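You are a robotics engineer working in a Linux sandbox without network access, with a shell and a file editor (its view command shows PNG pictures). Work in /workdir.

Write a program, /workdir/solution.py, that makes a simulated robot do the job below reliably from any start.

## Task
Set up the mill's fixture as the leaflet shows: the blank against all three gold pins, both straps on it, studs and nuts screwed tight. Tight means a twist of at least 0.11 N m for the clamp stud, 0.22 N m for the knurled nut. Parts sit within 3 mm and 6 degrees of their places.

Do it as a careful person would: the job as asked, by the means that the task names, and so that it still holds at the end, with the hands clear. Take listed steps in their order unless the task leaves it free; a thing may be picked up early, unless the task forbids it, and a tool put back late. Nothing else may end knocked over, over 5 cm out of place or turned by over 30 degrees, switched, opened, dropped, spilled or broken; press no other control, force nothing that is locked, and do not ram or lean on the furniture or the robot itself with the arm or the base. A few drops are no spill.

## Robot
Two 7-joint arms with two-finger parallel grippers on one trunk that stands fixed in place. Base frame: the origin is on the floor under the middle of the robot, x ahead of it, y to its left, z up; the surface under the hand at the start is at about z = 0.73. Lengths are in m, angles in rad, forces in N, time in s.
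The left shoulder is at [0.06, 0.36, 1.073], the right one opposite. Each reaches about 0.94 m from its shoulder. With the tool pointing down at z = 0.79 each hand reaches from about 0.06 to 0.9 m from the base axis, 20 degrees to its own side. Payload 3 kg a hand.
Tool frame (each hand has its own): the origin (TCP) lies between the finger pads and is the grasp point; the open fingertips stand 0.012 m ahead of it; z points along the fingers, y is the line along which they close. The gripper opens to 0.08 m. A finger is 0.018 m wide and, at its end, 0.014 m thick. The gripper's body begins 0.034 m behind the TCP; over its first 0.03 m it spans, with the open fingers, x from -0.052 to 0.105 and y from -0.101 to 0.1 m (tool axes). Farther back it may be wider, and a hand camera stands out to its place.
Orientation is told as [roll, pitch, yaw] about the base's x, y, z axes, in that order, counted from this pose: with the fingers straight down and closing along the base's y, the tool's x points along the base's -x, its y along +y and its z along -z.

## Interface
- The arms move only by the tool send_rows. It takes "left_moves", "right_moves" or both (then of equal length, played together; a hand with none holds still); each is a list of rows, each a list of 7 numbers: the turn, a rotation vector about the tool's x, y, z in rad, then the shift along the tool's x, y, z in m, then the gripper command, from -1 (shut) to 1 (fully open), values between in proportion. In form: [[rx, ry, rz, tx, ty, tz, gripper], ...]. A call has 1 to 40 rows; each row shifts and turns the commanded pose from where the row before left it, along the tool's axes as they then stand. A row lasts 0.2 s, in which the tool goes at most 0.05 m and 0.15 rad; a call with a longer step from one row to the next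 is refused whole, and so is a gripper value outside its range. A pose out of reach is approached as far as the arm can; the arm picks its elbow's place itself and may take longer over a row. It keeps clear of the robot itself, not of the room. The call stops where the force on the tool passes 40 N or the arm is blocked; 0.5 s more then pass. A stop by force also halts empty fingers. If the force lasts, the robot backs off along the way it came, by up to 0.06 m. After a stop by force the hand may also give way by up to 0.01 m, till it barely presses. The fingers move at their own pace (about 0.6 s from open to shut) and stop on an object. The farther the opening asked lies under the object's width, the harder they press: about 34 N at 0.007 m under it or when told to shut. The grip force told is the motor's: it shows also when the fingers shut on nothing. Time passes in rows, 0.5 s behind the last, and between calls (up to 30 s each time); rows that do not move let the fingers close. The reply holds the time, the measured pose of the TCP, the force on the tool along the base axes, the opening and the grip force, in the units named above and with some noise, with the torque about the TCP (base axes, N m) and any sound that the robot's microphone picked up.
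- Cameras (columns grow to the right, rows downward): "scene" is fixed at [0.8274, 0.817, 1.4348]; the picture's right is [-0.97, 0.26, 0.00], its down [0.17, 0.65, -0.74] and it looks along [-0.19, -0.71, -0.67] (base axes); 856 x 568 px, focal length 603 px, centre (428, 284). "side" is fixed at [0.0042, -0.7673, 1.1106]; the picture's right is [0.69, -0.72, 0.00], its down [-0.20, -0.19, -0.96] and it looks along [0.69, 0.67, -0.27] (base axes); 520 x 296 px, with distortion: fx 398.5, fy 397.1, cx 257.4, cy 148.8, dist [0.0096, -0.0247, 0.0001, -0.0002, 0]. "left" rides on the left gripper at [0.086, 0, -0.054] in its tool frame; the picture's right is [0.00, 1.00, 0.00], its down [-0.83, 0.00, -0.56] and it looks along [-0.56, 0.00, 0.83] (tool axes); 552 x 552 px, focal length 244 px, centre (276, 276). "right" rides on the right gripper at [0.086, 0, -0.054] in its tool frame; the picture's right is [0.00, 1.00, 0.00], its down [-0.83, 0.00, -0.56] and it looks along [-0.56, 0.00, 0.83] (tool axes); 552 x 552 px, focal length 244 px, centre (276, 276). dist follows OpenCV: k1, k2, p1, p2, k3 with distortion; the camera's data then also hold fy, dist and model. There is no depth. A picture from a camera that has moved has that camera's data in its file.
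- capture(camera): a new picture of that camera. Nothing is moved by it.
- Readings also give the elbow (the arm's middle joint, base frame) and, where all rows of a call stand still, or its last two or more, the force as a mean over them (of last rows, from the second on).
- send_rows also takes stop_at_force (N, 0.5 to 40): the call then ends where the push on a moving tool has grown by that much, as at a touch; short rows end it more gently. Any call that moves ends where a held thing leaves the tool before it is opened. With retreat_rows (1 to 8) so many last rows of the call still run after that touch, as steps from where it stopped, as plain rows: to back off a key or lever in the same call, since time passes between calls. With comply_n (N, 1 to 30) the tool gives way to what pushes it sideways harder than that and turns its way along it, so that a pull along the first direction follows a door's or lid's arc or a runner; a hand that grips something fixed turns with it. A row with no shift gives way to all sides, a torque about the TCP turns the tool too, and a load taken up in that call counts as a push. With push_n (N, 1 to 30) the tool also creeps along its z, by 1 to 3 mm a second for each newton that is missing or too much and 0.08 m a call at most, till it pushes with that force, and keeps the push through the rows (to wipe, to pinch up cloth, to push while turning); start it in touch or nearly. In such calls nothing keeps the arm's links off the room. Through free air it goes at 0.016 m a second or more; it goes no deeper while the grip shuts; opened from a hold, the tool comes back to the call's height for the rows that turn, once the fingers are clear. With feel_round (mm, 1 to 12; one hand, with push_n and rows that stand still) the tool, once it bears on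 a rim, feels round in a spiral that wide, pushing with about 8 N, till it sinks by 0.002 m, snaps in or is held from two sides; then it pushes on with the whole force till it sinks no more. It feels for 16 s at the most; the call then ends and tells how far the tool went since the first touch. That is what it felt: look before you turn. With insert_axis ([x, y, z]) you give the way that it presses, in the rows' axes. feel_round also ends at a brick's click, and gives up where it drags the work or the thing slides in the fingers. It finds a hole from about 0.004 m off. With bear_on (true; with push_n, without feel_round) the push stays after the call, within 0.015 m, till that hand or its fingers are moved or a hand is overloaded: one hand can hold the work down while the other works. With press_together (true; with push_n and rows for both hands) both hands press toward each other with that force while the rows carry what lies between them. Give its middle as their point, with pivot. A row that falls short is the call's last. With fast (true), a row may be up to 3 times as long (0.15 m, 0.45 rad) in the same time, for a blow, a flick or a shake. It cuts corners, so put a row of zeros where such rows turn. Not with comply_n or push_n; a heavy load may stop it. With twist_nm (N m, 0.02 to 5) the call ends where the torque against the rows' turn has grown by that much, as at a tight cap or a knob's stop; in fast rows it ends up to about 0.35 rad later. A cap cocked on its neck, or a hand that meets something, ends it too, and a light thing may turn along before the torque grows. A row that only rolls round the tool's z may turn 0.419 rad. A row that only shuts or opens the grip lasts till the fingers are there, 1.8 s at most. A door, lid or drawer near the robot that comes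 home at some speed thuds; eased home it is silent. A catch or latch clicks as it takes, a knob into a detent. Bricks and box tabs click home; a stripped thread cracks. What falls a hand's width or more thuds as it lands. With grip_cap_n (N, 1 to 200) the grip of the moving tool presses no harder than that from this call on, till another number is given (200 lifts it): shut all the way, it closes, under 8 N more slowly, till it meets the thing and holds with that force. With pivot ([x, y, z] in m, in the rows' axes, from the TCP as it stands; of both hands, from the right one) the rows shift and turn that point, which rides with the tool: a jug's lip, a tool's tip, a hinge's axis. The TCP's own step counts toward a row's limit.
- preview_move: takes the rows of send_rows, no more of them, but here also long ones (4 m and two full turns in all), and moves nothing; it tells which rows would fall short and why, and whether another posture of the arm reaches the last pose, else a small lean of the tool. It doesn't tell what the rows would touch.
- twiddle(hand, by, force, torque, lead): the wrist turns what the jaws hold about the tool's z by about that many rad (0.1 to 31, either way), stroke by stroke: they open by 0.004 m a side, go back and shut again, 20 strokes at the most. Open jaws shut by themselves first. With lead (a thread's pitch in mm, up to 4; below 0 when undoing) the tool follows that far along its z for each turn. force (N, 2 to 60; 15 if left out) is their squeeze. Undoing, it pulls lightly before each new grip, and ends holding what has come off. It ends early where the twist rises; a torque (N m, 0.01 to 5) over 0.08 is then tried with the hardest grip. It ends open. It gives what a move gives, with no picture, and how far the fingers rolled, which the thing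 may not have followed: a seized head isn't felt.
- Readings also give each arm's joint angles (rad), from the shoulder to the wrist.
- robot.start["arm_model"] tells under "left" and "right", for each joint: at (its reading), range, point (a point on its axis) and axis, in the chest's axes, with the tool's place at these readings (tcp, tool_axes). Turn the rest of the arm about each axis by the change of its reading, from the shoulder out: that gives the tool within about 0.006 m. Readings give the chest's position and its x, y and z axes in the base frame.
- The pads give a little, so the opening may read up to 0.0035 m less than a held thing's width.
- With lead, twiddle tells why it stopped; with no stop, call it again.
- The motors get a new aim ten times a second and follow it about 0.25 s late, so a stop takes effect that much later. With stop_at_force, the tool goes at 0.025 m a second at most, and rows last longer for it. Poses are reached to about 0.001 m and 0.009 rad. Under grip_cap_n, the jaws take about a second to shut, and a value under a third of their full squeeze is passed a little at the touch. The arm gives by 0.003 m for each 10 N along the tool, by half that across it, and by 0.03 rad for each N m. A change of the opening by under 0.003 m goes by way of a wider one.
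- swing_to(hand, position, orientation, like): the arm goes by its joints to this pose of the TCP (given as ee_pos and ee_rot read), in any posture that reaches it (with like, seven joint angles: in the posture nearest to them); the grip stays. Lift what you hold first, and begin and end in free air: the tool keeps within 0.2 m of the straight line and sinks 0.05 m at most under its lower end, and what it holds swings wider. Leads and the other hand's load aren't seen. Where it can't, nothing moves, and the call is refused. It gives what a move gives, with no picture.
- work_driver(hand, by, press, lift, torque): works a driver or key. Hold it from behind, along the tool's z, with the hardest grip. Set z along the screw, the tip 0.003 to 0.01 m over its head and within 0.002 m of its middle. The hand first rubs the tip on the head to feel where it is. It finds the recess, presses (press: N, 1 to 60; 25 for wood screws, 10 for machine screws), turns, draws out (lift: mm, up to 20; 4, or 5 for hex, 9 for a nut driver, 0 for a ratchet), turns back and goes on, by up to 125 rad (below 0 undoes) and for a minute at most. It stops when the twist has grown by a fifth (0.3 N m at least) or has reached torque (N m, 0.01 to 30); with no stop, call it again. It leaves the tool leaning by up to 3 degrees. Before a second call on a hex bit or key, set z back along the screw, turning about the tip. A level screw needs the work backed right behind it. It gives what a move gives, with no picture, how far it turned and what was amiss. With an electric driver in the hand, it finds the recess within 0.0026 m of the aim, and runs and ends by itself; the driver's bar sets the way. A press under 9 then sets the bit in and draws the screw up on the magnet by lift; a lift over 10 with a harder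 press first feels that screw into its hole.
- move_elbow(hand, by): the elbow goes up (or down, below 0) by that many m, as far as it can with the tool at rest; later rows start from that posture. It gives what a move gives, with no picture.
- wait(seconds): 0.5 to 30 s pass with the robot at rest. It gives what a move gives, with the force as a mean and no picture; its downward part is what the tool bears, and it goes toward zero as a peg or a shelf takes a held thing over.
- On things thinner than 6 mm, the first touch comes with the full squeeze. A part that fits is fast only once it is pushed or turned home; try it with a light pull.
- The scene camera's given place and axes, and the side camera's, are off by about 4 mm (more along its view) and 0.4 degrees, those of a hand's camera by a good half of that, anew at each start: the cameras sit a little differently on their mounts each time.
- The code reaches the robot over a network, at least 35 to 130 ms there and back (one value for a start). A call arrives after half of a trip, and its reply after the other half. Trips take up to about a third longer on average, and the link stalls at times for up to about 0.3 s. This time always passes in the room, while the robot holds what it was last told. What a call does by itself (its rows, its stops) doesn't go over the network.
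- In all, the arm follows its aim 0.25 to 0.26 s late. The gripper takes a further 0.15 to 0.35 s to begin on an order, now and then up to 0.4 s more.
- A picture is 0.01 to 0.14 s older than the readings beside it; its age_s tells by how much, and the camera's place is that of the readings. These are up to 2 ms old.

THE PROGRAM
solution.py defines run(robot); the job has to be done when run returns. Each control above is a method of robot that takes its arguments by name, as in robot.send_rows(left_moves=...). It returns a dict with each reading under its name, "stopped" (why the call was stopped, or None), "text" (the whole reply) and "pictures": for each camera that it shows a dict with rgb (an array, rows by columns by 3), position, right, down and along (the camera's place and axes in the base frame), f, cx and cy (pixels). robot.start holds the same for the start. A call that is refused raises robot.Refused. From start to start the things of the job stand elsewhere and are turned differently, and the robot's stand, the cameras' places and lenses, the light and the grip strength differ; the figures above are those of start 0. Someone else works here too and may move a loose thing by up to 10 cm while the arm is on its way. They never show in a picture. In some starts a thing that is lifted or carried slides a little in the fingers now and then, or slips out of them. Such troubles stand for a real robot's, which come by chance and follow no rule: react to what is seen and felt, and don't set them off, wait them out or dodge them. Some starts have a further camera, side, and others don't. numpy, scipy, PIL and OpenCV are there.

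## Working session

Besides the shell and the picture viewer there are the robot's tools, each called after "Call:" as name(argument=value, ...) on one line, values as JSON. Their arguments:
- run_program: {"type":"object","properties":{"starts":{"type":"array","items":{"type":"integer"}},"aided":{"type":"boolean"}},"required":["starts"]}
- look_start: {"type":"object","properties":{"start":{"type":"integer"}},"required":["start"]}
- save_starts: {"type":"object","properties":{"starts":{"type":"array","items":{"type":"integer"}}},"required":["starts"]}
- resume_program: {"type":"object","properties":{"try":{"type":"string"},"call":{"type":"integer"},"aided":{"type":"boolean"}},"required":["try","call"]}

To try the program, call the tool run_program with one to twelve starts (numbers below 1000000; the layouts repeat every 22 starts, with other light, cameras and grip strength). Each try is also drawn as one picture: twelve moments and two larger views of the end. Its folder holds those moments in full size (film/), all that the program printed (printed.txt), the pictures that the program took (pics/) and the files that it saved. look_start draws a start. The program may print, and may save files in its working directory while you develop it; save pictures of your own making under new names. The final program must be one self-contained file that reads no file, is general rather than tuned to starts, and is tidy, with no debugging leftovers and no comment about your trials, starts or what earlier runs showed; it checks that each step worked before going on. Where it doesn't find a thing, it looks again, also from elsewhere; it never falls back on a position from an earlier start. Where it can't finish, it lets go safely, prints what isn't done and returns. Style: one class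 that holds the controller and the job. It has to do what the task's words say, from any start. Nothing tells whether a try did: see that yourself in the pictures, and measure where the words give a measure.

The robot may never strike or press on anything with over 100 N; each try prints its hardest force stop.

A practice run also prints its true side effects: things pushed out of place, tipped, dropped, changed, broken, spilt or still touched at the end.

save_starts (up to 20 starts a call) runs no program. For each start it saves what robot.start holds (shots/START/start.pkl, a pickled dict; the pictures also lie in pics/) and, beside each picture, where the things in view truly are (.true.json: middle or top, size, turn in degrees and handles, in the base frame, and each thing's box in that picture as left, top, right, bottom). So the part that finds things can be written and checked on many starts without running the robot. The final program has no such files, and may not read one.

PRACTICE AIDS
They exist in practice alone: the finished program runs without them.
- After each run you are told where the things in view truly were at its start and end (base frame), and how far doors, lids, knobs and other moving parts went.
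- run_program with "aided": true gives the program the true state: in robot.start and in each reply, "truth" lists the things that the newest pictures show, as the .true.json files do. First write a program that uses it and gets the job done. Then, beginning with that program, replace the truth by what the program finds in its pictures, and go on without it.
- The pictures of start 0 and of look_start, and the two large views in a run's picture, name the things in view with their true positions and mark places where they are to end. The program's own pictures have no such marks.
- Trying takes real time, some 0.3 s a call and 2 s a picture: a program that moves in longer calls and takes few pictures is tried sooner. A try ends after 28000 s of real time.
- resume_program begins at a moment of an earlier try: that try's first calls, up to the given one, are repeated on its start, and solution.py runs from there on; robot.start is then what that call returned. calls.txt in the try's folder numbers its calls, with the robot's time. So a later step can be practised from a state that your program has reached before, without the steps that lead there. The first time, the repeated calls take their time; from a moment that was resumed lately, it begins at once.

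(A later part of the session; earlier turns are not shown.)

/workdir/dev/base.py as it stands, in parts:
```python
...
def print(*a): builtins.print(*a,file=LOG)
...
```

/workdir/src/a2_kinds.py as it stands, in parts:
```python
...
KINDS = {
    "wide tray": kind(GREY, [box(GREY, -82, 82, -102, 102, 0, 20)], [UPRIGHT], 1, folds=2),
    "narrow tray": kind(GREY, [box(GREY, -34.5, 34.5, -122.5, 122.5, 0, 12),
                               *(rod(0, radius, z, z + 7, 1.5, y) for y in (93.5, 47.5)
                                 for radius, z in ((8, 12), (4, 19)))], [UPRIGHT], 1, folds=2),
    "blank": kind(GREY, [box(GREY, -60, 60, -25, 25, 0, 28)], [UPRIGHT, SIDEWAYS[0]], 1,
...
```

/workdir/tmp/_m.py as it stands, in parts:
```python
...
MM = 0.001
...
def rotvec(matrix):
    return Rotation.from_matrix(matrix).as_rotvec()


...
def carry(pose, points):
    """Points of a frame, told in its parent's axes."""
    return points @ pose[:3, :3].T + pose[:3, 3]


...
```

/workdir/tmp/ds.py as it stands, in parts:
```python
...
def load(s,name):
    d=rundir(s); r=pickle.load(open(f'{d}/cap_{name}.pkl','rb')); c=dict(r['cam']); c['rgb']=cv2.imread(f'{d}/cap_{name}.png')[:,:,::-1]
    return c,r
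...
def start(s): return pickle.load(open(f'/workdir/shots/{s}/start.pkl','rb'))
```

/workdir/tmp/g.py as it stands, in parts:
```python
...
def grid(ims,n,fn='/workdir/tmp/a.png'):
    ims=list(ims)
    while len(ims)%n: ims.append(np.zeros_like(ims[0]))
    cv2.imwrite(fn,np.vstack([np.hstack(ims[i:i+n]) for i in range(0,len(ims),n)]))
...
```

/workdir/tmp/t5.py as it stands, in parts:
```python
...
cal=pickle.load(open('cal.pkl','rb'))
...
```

```bash
cd /workdir; cat dev/base.py dev/e1.py
```

```text
import numpy as np, cv2, pickle, os, time
from scipy.spatial.transform import Rotation as Rot
R0=np.diag([-1.,1,-1])
def RR(roll=0,pitch=0,yaw=0): return Rot.from_euler('xyz',[roll,pitch,yaw]).as_matrix()@R0
class B:
    def __init__(s,robot):
        s.r=robot; s.last=robot.start; s.g={'left':1.,'right':1.}; s.n=0
    def pose(s,h): return np.array(s.last[h+'_ee_pos']),RR(*s.last[h+'_ee_rot'])
    def rows(s,h,p,R,g=None,v=0.045,w=0.14):
        p0,Ra=s.pose(h); p=np.array(p,float)
        if g is not None: s.g[h]=g
        rv=Rot.from_matrix(Ra.T@R).as_rotvec()
        n=int(max(1,np.ceil(np.linalg.norm(p-p0)/v),np.ceil(np.linalg.norm(rv)/w)))
        out=[]
        for i in range(n):
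            Ri=Ra@Rot.from_rotvec(rv*i/n).as_matrix()
            out.append([*map(float,rv/n),*map(float,Ri.T@(p-p0)/n),s.g[h]])
        return out
    def go(s,h,p,R,g=None,v=0.045,w=0.14,**k):
        rows=s.rows(h,p,R,g,v,w)
        for i in range(0,len(rows),40):
            s.last=s.r.send_rows(**{h+'_moves':rows[i:i+40]},**k)
            if s.last['stopped']: break
        q,Rq=s.pose(h)
        print('go',h,np.round(p,4),'err',np.round((q-p)*1000,1),np.round(Rot.from_matrix(Rq@R.T).as_rotvec(),3),s.last['stopped'],'t',s.last['clock'],list(s.last.get('pictures',{})))
        return s.last
    def cap(s,c,name=None):
        r=s.r.capture(camera=c)
        p=r['pictures'][c]
        s.n+=1
        pickle.dump(dict(r,last=dict(s.last)),open(f'cap_{name or s.n}.pkl','wb'))
        return p
    def view(s,h,P,d,R,nm=None,off=0.0):
        al=R@np.array([-.563,0,.826]); dn=R@np.array([-.826,0,-.563])
        a=al-off*dn; a/=np.linalg.norm(a)
        p=np.array(P)-a*d-R@np.array([.086,0,-.054])
        s.go(h,p,R); s.still(h,2)
        return s.cap(h,nm)
    def still(s,h,n=1,g=None,**k):
        if g is not None: s.g[h]=g
        s.last=s.r.send_rows(**{h+'_moves':[[0,0,0,0,0,0,s.g[h]]]*n},**k); return s.last
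LOG=open('log.txt','w',buffering=1)
import builtins
def print(*a): builtins.print(*a,file=LOG)
def brief(r,h):
    keep=[l for l in r['text'].split('\n') if not l.startswith(('chest','right_' if h=='left' else 'left_',h+'_joint',h+'_elbow',h+' joints'))]
    print('   ','; '.join(keep).replace(h+'_',''))
def fine(b,h,p,R,n=3,tol=.0003,**k):
    for i in range(n):
        b.go(h,p,R,**k)
        if np.linalg.norm(b.pose(h)[0]-p)<tol or b.last['stopped']: break
def run(robot):
    b=B(robot)
    tr=robot.start['truth']; tr=tr['things'] if isinstance(tr,dict) else tr
    print(robot.start['truth'])
    st=[t for t in tr if 'stud' in t['name']][0]['centre']
    C=np.array([st[0]-.018,st[1]-.372,.79])
    def cap(h,nm):
        r=robot.capture(camera=h); p=r['pictures'][h]
        cv2.imwrite(f'cap_{nm}.png',p['rgb'][:,:,::-1])
        pickle.dump(dict(cam={k:v for k,v in p.items() if k!='rgb'},hand=h,last={k:v for k,v in b.last.items() if k!='pictures'},truth=r.get('truth')),open(f'cap_{nm}.pkl','wb'))
    def go(h,p,R):
        rows=b.rows(h,p,R); 
        b.last=robot.send_rows(**{h+'_moves':rows+[[0,0,0,0,0,0,b.g[h]]]})
        if b.last['stopped'] or np.linalg.norm(b.pose(h)[0]-p)>.005: print('short',h,p,b.pose(h)[0],b.last['stopped'])
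    go('right',[.40,-.50,1.05],RR())
    for h,sg in (('left',1),('right',-1)):
        k=0
        for x,pit,ys in ((.55,.2,(.10,.32,.54)),(.745,0,(.54,.32,.10))):
            for y in ys:
                go(h,[x,y*sg,.98],RR(0,pit,0)); cap(h,f'{h}_s{k}'); k+=1
        sh=np.array([.06,.36*sg]); d=C[:2]-sh; az=np.arctan2(d[1],d[0])
        for i,(r,p,y) in enumerate([(0,0,0),(0,-.3,0),(0,.1,1.3),(-.35,0,1.3),(0,.1,-1.3),(.35,0,-1.3)]):
            R=RR(r,p,y+az); al=R@np.array([-.563,0,.826]); dn=R@np.array([-.826,0,-.563]); a=al-.15*dn; a/=np.linalg.norm(a)
            P=C-np.r_[d/np.linalg.norm(d)*max(0,np.linalg.norm(d)-.73),0]
            q=P-a*.21-R@np.array([.086,0,-.054]); q[2]=max(q[2],.88)
            go(h,q,R); cap(h,f'{h}_c{i}')
        go(h,[*b.pose(h)[0][:2],.95],RR(0,0,az))
        k=0
        for t in sorted(tr,key=lambda t:t['centre'][1]*sg):
            P=np.array(t['centre'])
            if (t['name'] in ('setting block','flat blank','toe strap','thick washer'))!=(h=='right'): continue
            d=P[:2]-sh; n=np.linalg.norm(d); q=sh+d/n*min(n,.765)
            go(h,[*q,.885],RR(0,0,np.arctan2(d[1],d[0])+(.8 if k%2 else -.8))); cap(h,f'{h}_p{k}'); k+=1
        go(h,[*b.pose(h)[0][:2],.98],RR()); go(h,[.40,.50*sg,1.05],RR())
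```

```bash
cd /workdir; cat tmp/ds.py tmp/t1.py tmp/t5.py tmp/t7.py tmp/t8.py tmp/ed.py tmp/g.py
```

```text
import glob,pickle,cv2,numpy as np,json
def rundir(s): return glob.glob(f'/workdir/runs/01[01]_start{s}')[0]
def load(s,name):
    d=rundir(s); r=pickle.load(open(f'{d}/cap_{name}.pkl','rb')); c=dict(r['cam']); c['rgb']=cv2.imread(f'{d}/cap_{name}.png')[:,:,::-1]
    return c,r
def names(s,h,k): return sorted([f.split('cap_')[1][:-4] for f in glob.glob(f'{rundir(s)}/cap_{h}_{k}*.pkl')])
def truth(s): return json.load(open(glob.glob(f'/workdir/shots/{s}/pics/*scene*.true.json')[0]))['things']
def start(s): return pickle.load(open(f'/workdir/shots/{s}/start.pkl','rb'))
import sys,time; from ds import *
exec(''.join(open(f'/workdir/src/{f}').read() for f in ('a_head.py','b_hand.py','c_cal.py')))
np.set_printoptions(suppress=True,precision=1,linewidth=200)
cv2.setNumThreads(1)
out={}
for s in range(22):
    j=FixtureJob(); j.mount={h:np.eye(4) for h in HANDS}; j.plate={}; j.level=.79
    st=[t for t in truth(s) if 'stud' in t['name']][0]['centre']
    for h in HANDS:
        t=time.time()
        V=[j.make_view(h,c,r['last'][h+'_width']) for n in names(s,h,'s')+names(s,h,'c') for c,r in [load(s,n)]]
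        nr=''.join('x' if j.gold_rings(v,.79) else '.' for v in V)
        e=j.calibrate(h,V); P=j.plate[h]; M=j.mount[h]
        print(s,h[0],nr,'%.2f'%e,(P[:3,3]-[st[0]-.018,st[1]-.372,.79])*1000,rotvec(P[:3,:3])*1000,M[:3,3]*1000,rotvec(M[:3,:3])*1000,'%.1fs'%(time.time()-t))
    out[s]=(j.mount,j.plate)
pickle.dump(out,open('cal.pkl','wb'))
c,r=load(0,'left_s3'); l=r['last']
from ba import RR
Rt=RR(*l['left_ee_rot']); np.set_printoptions(precision=4)
print(Rt.T@np.c_[c['right'],c['down'],c['along']],Rt.T@(np.array(c['position'])-l['left_ee_pos']),c)
import sys,time; from ds import *
open('/workdir/tmp/_m.py','w').write(''.join(open(f'/workdir/src/{f}').read() for f in ('a_head.py','a2_kinds.py','b_hand.py','c_cal.py','d_see.py')))
from _m import *
cv2.setNumThreads(1)
np.set_printoptions(suppress=True,precision=1,linewidth=200)
cal=pickle.load(open('cal.pkl','rb'))
NM={'rest button':'button','locating pin':'pin','datum ball':'ball','setting block':'block','flat blank':'blank','heel post':'post','toe strap':'strap','thick washer':'washer','clamp stud':'stud'}
def setup(s,kinds='sc'):
    j=FixtureJob(); j.mount,j.plate=cal[s]; j.gains={}; j.debug={}
    j.plate={h:frame(P[:3,3],turn(z=rotvec(P[:3,:3])[2])) for h,P in j.plate.items()}
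    j.fixture=frame((j.plate['left'][:3,3]+j.plate['right'][:3,3])/2,j.plate['left'][:3,:3]); j.table=j.fixture[2,3]-PLATE_HEIGHT
    j.views=[]
    for h in HANDS:
        V=[j.make_view(h,c,r['last'][h+'_width']) for k in kinds for n in names(s,h,k) for c,r in [load(s,n)]]
        j.balance(h,V)
        for v in V: j.label(v)
        j.views+=V
    j.parts=[Record(name=n,shape=k,pose=None,score=0) for n,k in KINDS.items() for _ in range(k.count)]
    return j
def report(j,s):
    out=[];used=set()
    for t in truth(s):
        k=NM[t['name']]; c=[p for p in j.parts if p.name==k and p.pose is not None]
        if not c: out.append(f'MISSING {k}'); continue
        p=min(c,key=lambda p:np.linalg.norm(carry(p.pose,p.shape.middle)-t['centre'])); e=(carry(p.pose,p.shape.middle)-t['centre'])*1000
        tilt=np.degrees(np.arccos(np.clip(p.pose[2,2],-1,1))); dy=0
        if p.shape.folds and t['tilt']<30: 
            per=360/p.shape.folds; dy=(np.degrees(np.arctan2(p.pose[1,0],p.pose[0,0]))-t['yaw']+per/2)%per-per/2
        if np.abs(e).max()>2.5 or abs(tilt-t['tilt'])>3 or abs(dy)>3: out.append(f"{k} e{e} tilt {tilt:.0f}/{t['tilt']} dyaw {dy:.0f} s{p.score:.2f}")
    return out
if __name__=='__main__':
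  for s in map(int,sys.argv[1:]):
    t=time.time(); j=setup(s); t1=time.time(); j.map_table(j.views); j.search(j.parts,j.views); j.map_clutter(j.views)
    print(s,'%.1f %.1f'%(t1-t,time.time()-t1),' '.join(f"{k[:5]}{str(v[:KINDS[k].count]).replace('0.','').replace(' ','')}{'/%.2f'%v[KINDS[k].count] if len(v)>KINDS[k].count else ''}" for k,v in j.debug.items()))
    for l in report(j,s): print('     ',l)
    pickle.dump([(p.name,p.pose,p.score) for p in j.parts],open(f'found{s}.pkl','wb')); pickle.dump((j.bench,j.covered,j.clutter),open(f'maps{s}.pkl','wb'))
from t5 import *
import g
def draw(v,shape,pose,r=45,k=6,col=(0,255,0),more=()):
    u0=project(v,carry(pose,shape.middle))[0]
    im=cv2.getRectSubPix(v.rgb,(2*r,2*r),tuple(map(float,u0)))[:,:,::-1]
    im=cv2.resize(im,None,fx=k,fy=k,interpolation=cv2.INTER_CUBIC)
    for sh,po,co in [(shape,pose,col),*more]:
        pts,n,c,w=outline(v,sh,po,2); px=project(v,pts)[0]; vis=j.in_sight(v,pts[None],px[None])[0]
        for q,ww,ok in zip((px-(u0-(r-.5))+.5)*k-.5,w,vis):
            if ok: cv2.circle(im,(int(q[0]*16),int(q[1]*16)),20,co if ww>.5 else (255,0,255),-1,cv2.LINE_AA,4)
    return im[::-1,::-1]
j=setup(9)
if __name__=='__main__':
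  ims=[]
  for n,k,P in (('balla','ball',(.72,.042,.73)),('studa','stud',(.632,.352,.74)),('pina','pin',(.617,.469,.73)),('posta','post',(.446,.401,.73)),('btna','button',(.463,.316,.73)),('nutb','nut',(.6939,-.3631,.742))):
    c=g.L('007',n); h='right' if k=='nut' else 'left'; v=j.make_view(h,c,.08); j.label(v)
    pose=j.fit([v],KINDS[k],frame(P),(.003,.003,.0003,1e-4,1e-4,1e-4)); print(k,(pose[:3,3]-P)*1000,j.match([v],KINDS[k],pose))
    r=90 if k=='stud' else 60 if k in('post','nut','ball','pin') else 45
    ims.append(cv2.resize(draw(v,KINDS[k],pose,r,540//(2*r)+1),(550,550)))
  g.grid(ims,3)
import t7,g
from t5 import *
ims=[]
def show(s,name,idx=0,extra=False):
    j=t7.j=setup(s,'scp'); F=pickle.load(open(f'found{s}.pkl','rb'))
    for p,(n,po,sc) in zip(j.parts,F): p.pose=po
    p=[p for p in j.parts if p.name==name][idx]
    if extra:
        q=Record(name=name,shape=p.shape,pose=None); j.parts.append(q); j.map_table(j.views); j.search([q],j.views); p=q; print(p.pose[:3,3]-j.fixture[:3,3],p.score)
    for v in j.best_views(j.views,p.pose,p.shape,3):
        ims.append(t7.draw(v,p.shape,p.pose,34,4))
    print(s,name,np.degrees(np.arccos(p.pose[2,2])),p.pose[:3,3]*1000)
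show(2,'ball');show(4,'ball');show(5,'nut',1);show(6,'nut',1);show(14,'nut',1);show(21,'washer',1);show(1,'washer',0,True);show(12,'washer',0,True);show(8,'block');show(1,'ball')
g.grid(ims,6)
ims=[]
for s in range(22):
    b,c,h=pickle.load(open(f'maps{s}.pkl','rb'))
    im=np.dstack([b*60,b*60+c*b*80,b*60]).astype(np.uint8)
    col=cv2.applyColorMap(((h-.73).clip(0)/.26*255).astype(np.uint8),cv2.COLORMAP_JET); im[h>0]=col[h>0]
    for n,po,sc in pickle.load(open(f'found{s}.pkl','rb')):
        if 'tray' not in n: paint(im,FixtureJob.cells(None,carry(po,KINDS[n].points),AREA),(255,255,255))
    im=cv2.resize(im[::-1,::-1],None,fx=.72,fy=.72,interpolation=cv2.INTER_AREA); cv2.putText(im,str(s),(5,195),0,.7,(255,255,255)); ims.append(im)
g.grid(ims,4,'b.png')
def sub(f,a,b,n=1):
    f=f if f.startswith('/') else '/workdir/src/'+f
    t=open(f).read(); assert t.count(a)==n,(f,a[:60],t.count(a)); open(f,'w').write(t.replace(a,b))
def between(f,a,b,new):
    f=f if f.startswith('/') else '/workdir/src/'+f
    t=open(f).read(); assert t.count(a)==1,(f,a,t.count(a)); i=t.index(a); j=t.index(b,i+1) if b else len(t); open(f,'w').write(t[:i]+new+t[j:])
import numpy as np, json, pickle
def ray(c,u,v):
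    d=np.array(c['along'])+np.array(c['right'])*(u-c['cx'])/c['f']+np.array(c['down'])*(v-c['cy'])/c['f']
    return np.array(c['position']),d/np.linalg.norm(d)
def onz(c,u,v,z):
    p,d=ray(c,u,v); return p+d*(z-p[2])/d[2]
def proj(c,P):
    q=np.asarray(P)-np.array(c['position']); z=q@np.array(c['along'])
    return np.stack([c['cx']+c['f']*(q@np.array(c['right']))/z,c['cy']+c['f']*(q@np.array(c['down']))/z],-1)
def tri(rs):
    A=np.zeros((3,3));b=np.zeros(3)
    for p,d in rs:
        M=np.eye(3)-np.outer(d,d);A+=M;b+=M@p
    return np.linalg.solve(A,b)
import cv2,glob
def L(run,n):
    d=glob.glob(f'/workdir/runs/{run}*')[0]
    r=pickle.load(open(f'{d}/cap_{n}.pkl','rb')); c=list(r['pictures'].values())[0]; c['last']=r['last']; return c
def crop(c,P,r=70,k=3,flip=True):
    u,v=proj(c,P) if len(P)==3 else P
    im=cv2.getRectSubPix(np.ascontiguousarray(c['rgb']),(2*r,2*r),(float(u),float(v)))[:,:,::-1]
    if flip: im=im[::-1,::-1]
    return cv2.resize(im,None,fx=k,fy=k,interpolation=cv2.INTER_CUBIC)
def grid(ims,n,fn='/workdir/tmp/a.png'):
    ims=list(ims)
    while len(ims)%n: ims.append(np.zeros_like(ims[0]))
    cv2.imwrite(fn,np.vstack([np.hstack(ims[i:i+n]) for i in range(0,len(ims),n)]))
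def ortho(c,C,z,hx,hy,res,yaw=0):
    a=np.arange(hx,-hx-1e-9,-res); b=np.arange(hy,-hy-1e-9,-res)
    A,Bb=np.meshgrid(a,b,indexing='ij')
    P=np.stack([C[0]+A*np.cos(yaw)-Bb*np.sin(yaw),C[1]+A*np.sin(yaw)+Bb*np.cos(yaw),np.full_like(A,z)],-1)
    uv=proj(c,P).astype(np.float32)
    return cv2.remap(np.ascontiguousarray(c['rgb']),uv[...,0]-.5,uv[...,1]-.5,cv2.INTER_CUBIC)[:,:,::-1]
from scipy.spatial.transform import Rotation as Rot
CAL9={'left':[-0.0013,-0.0029,-0.0055,0.0003,-0.0009,0.0046],'right':[0.0007,-0.0004,0.0059,-0.0029,-0.0019,0.0051]}
def fix(c,y):
    c=dict(c); Rc=np.c_[c['right'],c['down'],c['along']]
    c['position']=c['position']+Rc@y[:3]; Rc=Rc@Rot.from_rotvec(y[3:6]).as_matrix()
    c['right'],c['down'],c['along']=Rc.T; return c
def overlay(c,P,lines,r=50,k=8):
    im=crop(c,P,r,k,False).copy(); u0=proj(c,P)
    for l in lines:
        q=(proj(c,np.array(l))-.5-(u0-(r-.5))+.5)*k-.5
        cv2.polylines(im,[np.round(q*16).astype(np.int32)],False,(0,255,0),1,cv2.LINE_AA,4)
    return im[::-1,::-1]
def rev(P,prof,ax=(0,0,1)):
    t=np.linspace(0,2*np.pi,40); ax=np.array(ax,float); e1=np.cross(ax,[.3,.9,.1]); e1/=np.linalg.norm(e1); e2=np.cross(ax,e1)
    return [np.array(P)+ax*z/1000+r/1000*(np.outer(np.cos(t),e1)+np.outer(np.sin(t),e2)) for r,z in prof]
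```

View /workdir/start0/pics/000_scene.png

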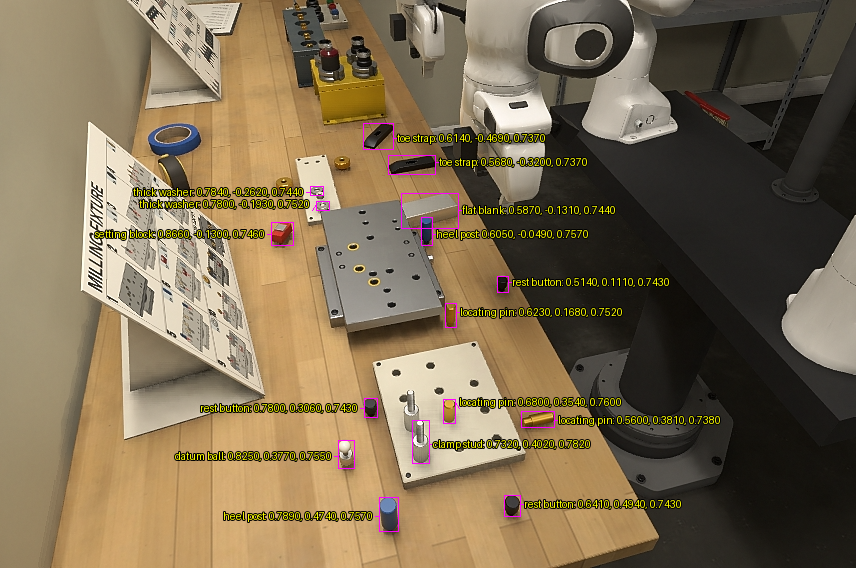

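```bash
cd /workdir/tmp; export OMP_NUM_THREADS=1 OPENBLAS_NUM_THREADS=1; sed -i "s/('a_head.py','b_hand.py','c_cal.py')/('a_head.py','a2_kinds.py','b_hand.py','c_cal.py')/" t1.py; sed -i '/^c,r=load(0/,$d' t1.py; python t1.py | awk '{print $1,$2,$3,$4,$NF}' | paste - - - - 
```

```text
0 l x....xxxxxxx 0.34 0.4s	0 r .....xxxxxxx 0.36 0.4s	1 l x.....xxxxxx 0.35 0.3s	1 r xx...xxxxxxx 0.34 0.3s
2 l x....xxxxxxx 0.34 0.3s	2 r ......xxxxxx 0.29 0.4s	3 l xx...xxxxxxx 0.29 0.3s	3 r .....xxxxxxx 0.32 0.3s
4 l .....xxxxxxx 0.35 0.3s	4 r .....xxxxxxx 0.36 0.3s	5 l xx...xxxxxxx 0.34 0.3s	5 r x....xxxxxxx 0.34 0.4s
6 l x....xxxxxxx 0.36 0.4s	6 r .....xx.xxxx 0.29 0.3s	7 l x...xxxxxxxx 0.35 0.4s	7 r ......x.xxxx 0.33 0.4s
8 l x...xxxxxxxx 0.32 0.4s	8 r .....xxxxxxx 0.33 0.4s	9 l x....xxxxxxx 0.32 0.4s	9 r x....xxxxxxx 0.33 0.4s
10 l x...xxxxxxxx 0.32 0.4s	10 r ......xxxxxx 0.34 0.4s	11 l x....xxxxxxx 0.37 0.4s	11 r x....xxxxxxx 0.35 0.4s
12 l x....xxxxxxx 0.38 0.4s	12 r .....xx.xxxx 0.31 0.4s	13 l x....xxxxxxx 0.37 0.4s	13 r .....xx.xxxx 0.34 0.4s
14 l x....xxxxxxx 0.40 0.4s	14 r ......xxxxxx 0.30 0.4s	15 l x....xxxxxxx 0.33 0.4s	15 r ......x.xxxx 0.31 0.4s
16 l x....xxxxxxx 0.33 0.4s	16 r x....xxxxxxx 0.35 0.4s	17 l xx...xxxxxxx 0.35 0.4s	17 r x.....xxxxxx 0.32 0.4s
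18 l xx...xxxxxxx 0.38 0.4s	18 r x.....xxxxxx 0.35 0.4s	19 l xx...xx.xxxx 0.35 0.4s	19 r x.....xxxxxx 0.34 0.4s
20 l x...xxxxxxxx 0.37 0.4s	20 r ......x.xxxx 0.28 0.4s	21 l x...xxxxxxxx 0.34 0.4s	21 r ......x.xxxx 0.34 0.3s
```

```bash
cd /workdir/tmp; cat > t9.py <<'E'
from ds import *
s=start(0)
import pprint
print(s.keys())
m=s['arm_model']
np.set_printoptions(suppress=True,precision=4,linewidth=200)
pprint.pprint(m,width=200,compact=True)
print({k:v for k,v in s.items() if k not in('pictures','arm_model','text','truth')})
E
python t9.py
```

```text
dict_keys(['stopped', 'text', 'clock', 'left_ee_pos', 'left_ee_rot', 'left_ft_force', 'left_wrist_torque', 'left_width', 'left_finger_force', 'left_joint angles', 'left_elbow', 'right_ee_pos', 'right_ee_rot', 'right_ft_force', 'right_wrist_torque', 'right_width', 'right_finger_force', 'right_joint angles', 'right_elbow', 'chest position', 'chest axes', 'pictures', 'arm_model'])
{'left': {'at': [0.22375, 0.07557, 0.12444, 2.18358, -0.01204, 0.88314, 0.35587],
          'axis': [[0.0, 0.0, -1.0], [0.2219, 0.9751, 0.0], [-0.0736, 0.0167, -0.9972], [0.3408, 0.9401, -0.0094], [-0.7244, 0.269, 0.6347], [0.348, 0.9375, 0.0], [-0.0001, 0.0, 1.0]],
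          'point': [[0.06, 0.36, 0.0], [0.06, 0.36, 0.0], [0.0832, 0.3547, 0.3151], [0.1606, 0.3266, 0.3089], [0.4882, 0.206, 0.1289], [0.4882, 0.206, 0.1289], [0.5707, 0.1754, 0.022]],
          'range': [[-2.86234, 2.86234], [-1.72788, 1.72788], [-2.86234, 2.86234], [0.10472, 3.03687], [-2.86234, 2.86234], [-0.57596, 3.12414], [-3.64774, 2.07694]],
          'slides': [False, False, False, False, False, False, False],
          'tcp': [0.5707, 0.1754, -0.078],
          'tool_axes': [[-1.0, -0.0004, -0.0001], [-0.0004, 1.0, 0.0], [0.0001, 0.0, -1.0]]},
 'right': {'at': [0.14032, -0.01379, 0.07348, 2.28935, 0.00122, 0.86586, 0.21258],
           'axis': [[0.0, 0.0, 1.0], [-0.1399, 0.9902, 0.0], [-0.0136, -0.0019, 0.9999], [-0.2122, 0.9772, -0.001], [0.7445, 0.161, -0.6479], [-0.2114, 0.9774, 0.0], [0.0001, 0.0, -1.0]],
           'point': [[0.06, -0.36, 0.0], [0.06, -0.36, 0.0], [0.0557, -0.3606, 0.316], [0.1363, -0.3431, 0.3171], [0.4744, -0.2699, 0.1312], [0.4744, -0.2699, 0.1312], [0.5604, -0.2513, 0.0242]],
           'range': [[-2.86234, 2.86234], [-1.72788, 1.72788], [-2.86234, 2.86234], [0.10472, 3.03687], [-2.86234, 2.86234], [-0.57596, 3.12414], [-3.64774, 2.07694]],
           'slides': [False, False, False, False, False, False, False],
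           'tcp': [0.5604, -0.2513, -0.0758],
           'tool_axes': [[-1.0, -0.0004, -0.0001], [-0.0005, 1.0, 0.0], [0.0001, 0.0, -1.0]]}}
{'stopped': None, 'clock': 0.0, 'left_ee_pos': [0.5705, 0.1756, 0.9951], 'left_ee_rot': [0.0, 0.0, 0.0], 'left_ft_force': [0.5, 0.1, -0.4], 'left_wrist_torque': [-0.01, -0.01, 0.02], 'left_width': 0.0802, 'left_finger_force': 0.1, 'left_joint angles': [0.223, 0.075, 0.124, 2.183, -0.012, 0.883, 0.356], 'left_elbow': [0.1602, 0.3261, 1.3823], 'right_ee_pos': [0.5604, -0.251, 0.9971], 'right_ee_rot': [0.0, 0.0, 0.0], 'right_ft_force': [-0.4, -0.8, 1.0], 'right_wrist_torque': [0.01, -0.03, 0.01], 'right_width': 0.0799, 'right_finger_force': 0.1, 'right_joint angles': [0.14, -0.014, 0.073, 2.29, 0.002, 0.866, 0.213], 'right_elbow': [0.1358, -0.3423, 1.3905], 'chest position': [0.0, -0.0001, 1.0731], 'chest axes': [[1.0, 0.0004, 0.0], [-0.0004, 1.0, 0.0], [0.0, 0.0, 1.0]]}
```

```bash
cd /workdir/tmp; cat > t9.py <<'E'
from t5 import *
for s in range(22):
    F=pickle.load(open(f'found{s}.pkl','rb')); P=cal[s][1]['left']
    sh={'l':np.array([.06,.36]),'r':np.array([.06,-.36])}
    o=[]
    for n,po,sc in F:
        if 'tray' in n: continue
        m=carry(po,KINDS[n].middle); d={h:np.linalg.norm(m[:2]-sh[h]) for h in sh}; h=min(d,key=d.get)
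        tilt=np.degrees(np.arccos(np.clip(po[2,2],-1,1)))
        if d[h]>.765 or tilt>5: o.append(f"{n}:{h}{d[h]:.2f}"+(f"/t{tilt:.0f}" if tilt>5 else ''))
    pl=[[np.linalg.norm(carry(P,np.array([u,v,0])*MM)[:2]-sh[h]) for h in sh] for u,v in ((0,127),(33.6,30),(0,0),(33.6,-30),(0,-127))]
    print(s,'plate %.3f %.3f %.0f'%(P[0,3],P[1,3],np.degrees(rotvec(P[:3,:3])[2])),' '.join('%.2f|%.2f'%tuple(x) for x in pl),'\n     ',' '.join(o))
E
python t9.py
```

```text
0 plate 0.715 0.030 0 0.69|0.83 0.75|0.81 0.73|0.76 0.78|0.78 0.80|0.71 
      block:r0.84 nut:r0.79 pin:l0.50/t90 ball:l0.77 washer:r0.73/t11
1 plate 0.615 -0.119 0 0.66|0.67 0.74|0.65 0.73|0.60 0.78|0.63 0.82|0.57 
      nut:r0.57/t11
2 plate 0.665 0.080 0 0.62|0.83 0.69|0.79 0.67|0.75 0.71|0.76 0.73|0.68 
      ball:l0.60/t90
3 plate 0.665 0.030 0 0.64|0.80 0.71|0.76 0.69|0.72 0.73|0.73 0.76|0.66 
      block:r0.84 button:l0.68/t90
4 plate 0.664 -0.020 0 0.66|0.76 0.73|0.74 0.71|0.69 0.76|0.71 0.79|0.64 
      ball:l0.70/t90
5 plate 0.615 0.030 0 0.59|0.76 0.66|0.72 0.65|0.68 0.69|0.69 0.72|0.61 
      nut:r0.57/t16 nut:r0.67/t58
6 plate 0.715 0.030 0 0.69|0.83 0.75|0.81 0.73|0.76 0.78|0.78 0.80|0.71 
      block:r0.81/t90 nut:r0.67/t14 post:l0.79
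7 plate 0.665 0.131 0 0.61|0.86 0.67|0.82 0.65|0.78 0.69|0.79 0.70|0.71 
      block:r0.75/t90 button:l0.59/t90
8 plate 0.715 0.080 0 0.67|0.87 0.73|0.83 0.71|0.79 0.75|0.80 0.77|0.73 
      block:r0.79/t90 nut:r0.61/t17 ball:l0.78
9 plate 0.614 -0.020 0 0.61|0.72 0.68|0.69 0.67|0.65 0.72|0.66 0.75|0.59 
      post:l0.78
10 plate 0.664 0.131 0 0.61|0.86 0.67|0.82 0.65|0.78 0.69|0.79 0.70|0.71 
      nut:r0.77 post:l0.83 ball:l0.78
11 plate 0.615 -0.019 0 0.61|0.73 0.68|0.70 0.67|0.65 0.72|0.67 0.75|0.59 
      
12 plate 0.714 0.029 0 0.69|0.83 0.75|0.81 0.73|0.76 0.78|0.78 0.80|0.71 
      block:r0.83 nut:r0.81 nut:r0.78 post:l0.50/t90
13 plate 0.714 0.029 -0 0.69|0.83 0.75|0.81 0.73|0.76 0.78|0.78 0.80|0.70 
      block:r0.81/t90 nut:r0.78 ball:l0.78
14 plate 0.664 0.080 0 0.62|0.83 0.69|0.79 0.67|0.75 0.71|0.76 0.73|0.68 
      nut:r0.77 post:l0.84 button:l0.80 ball:l0.79
15 plate 0.665 0.081 0 0.62|0.83 0.69|0.79 0.67|0.75 0.71|0.76 0.73|0.68 
      nut:r0.61/t17 post:l0.53/t90
16 plate 0.616 -0.020 -0 0.61|0.73 0.69|0.70 0.67|0.65 0.72|0.67 0.75|0.60 
      post:l0.65/t90
17 plate 0.615 0.130 0 0.56|0.83 0.62|0.78 0.60|0.74 0.64|0.75 0.66|0.66 
      button:l0.47/t90
18 plate 0.615 0.079 0 0.58|0.79 0.64|0.75 0.62|0.71 0.67|0.72 0.69|0.64 
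      
19 plate 0.614 0.081 0 0.57|0.79 0.64|0.75 0.62|0.71 0.66|0.72 0.69|0.64 
      post:l0.64/t90 button:l0.63/t8
20 plate 0.715 0.130 0 0.66|0.90 0.72|0.86 0.69|0.82 0.74|0.83 0.75|0.75 
      post:l0.79 button:l0.79 button:l0.88 washer:r0.77
21 plate 0.664 0.131 0 0.61|0.86 0.67|0.82 0.65|0.78 0.69|0.79 0.70|0.71 
      block:l0.79 nut:r0.78 washer:r0.70/t25
```

```bash
cd /workdir/tmp; python - <<'E'
import cv2,glob,numpy as np
import g
ims=[]
for s in (0,2,3,5,10,14,20,21):
    im=cv2.imread(glob.glob(f'/workdir/shots/{s}/pics/*scene.png')[0]); im=cv2.resize(im[80:,150:750],(600,488)); cv2.putText(im,str(s),(5,30),0,1,(255,255,255),2); ims.append(im)
g.grid(ims,3)
E
```

```text
(no output)
```

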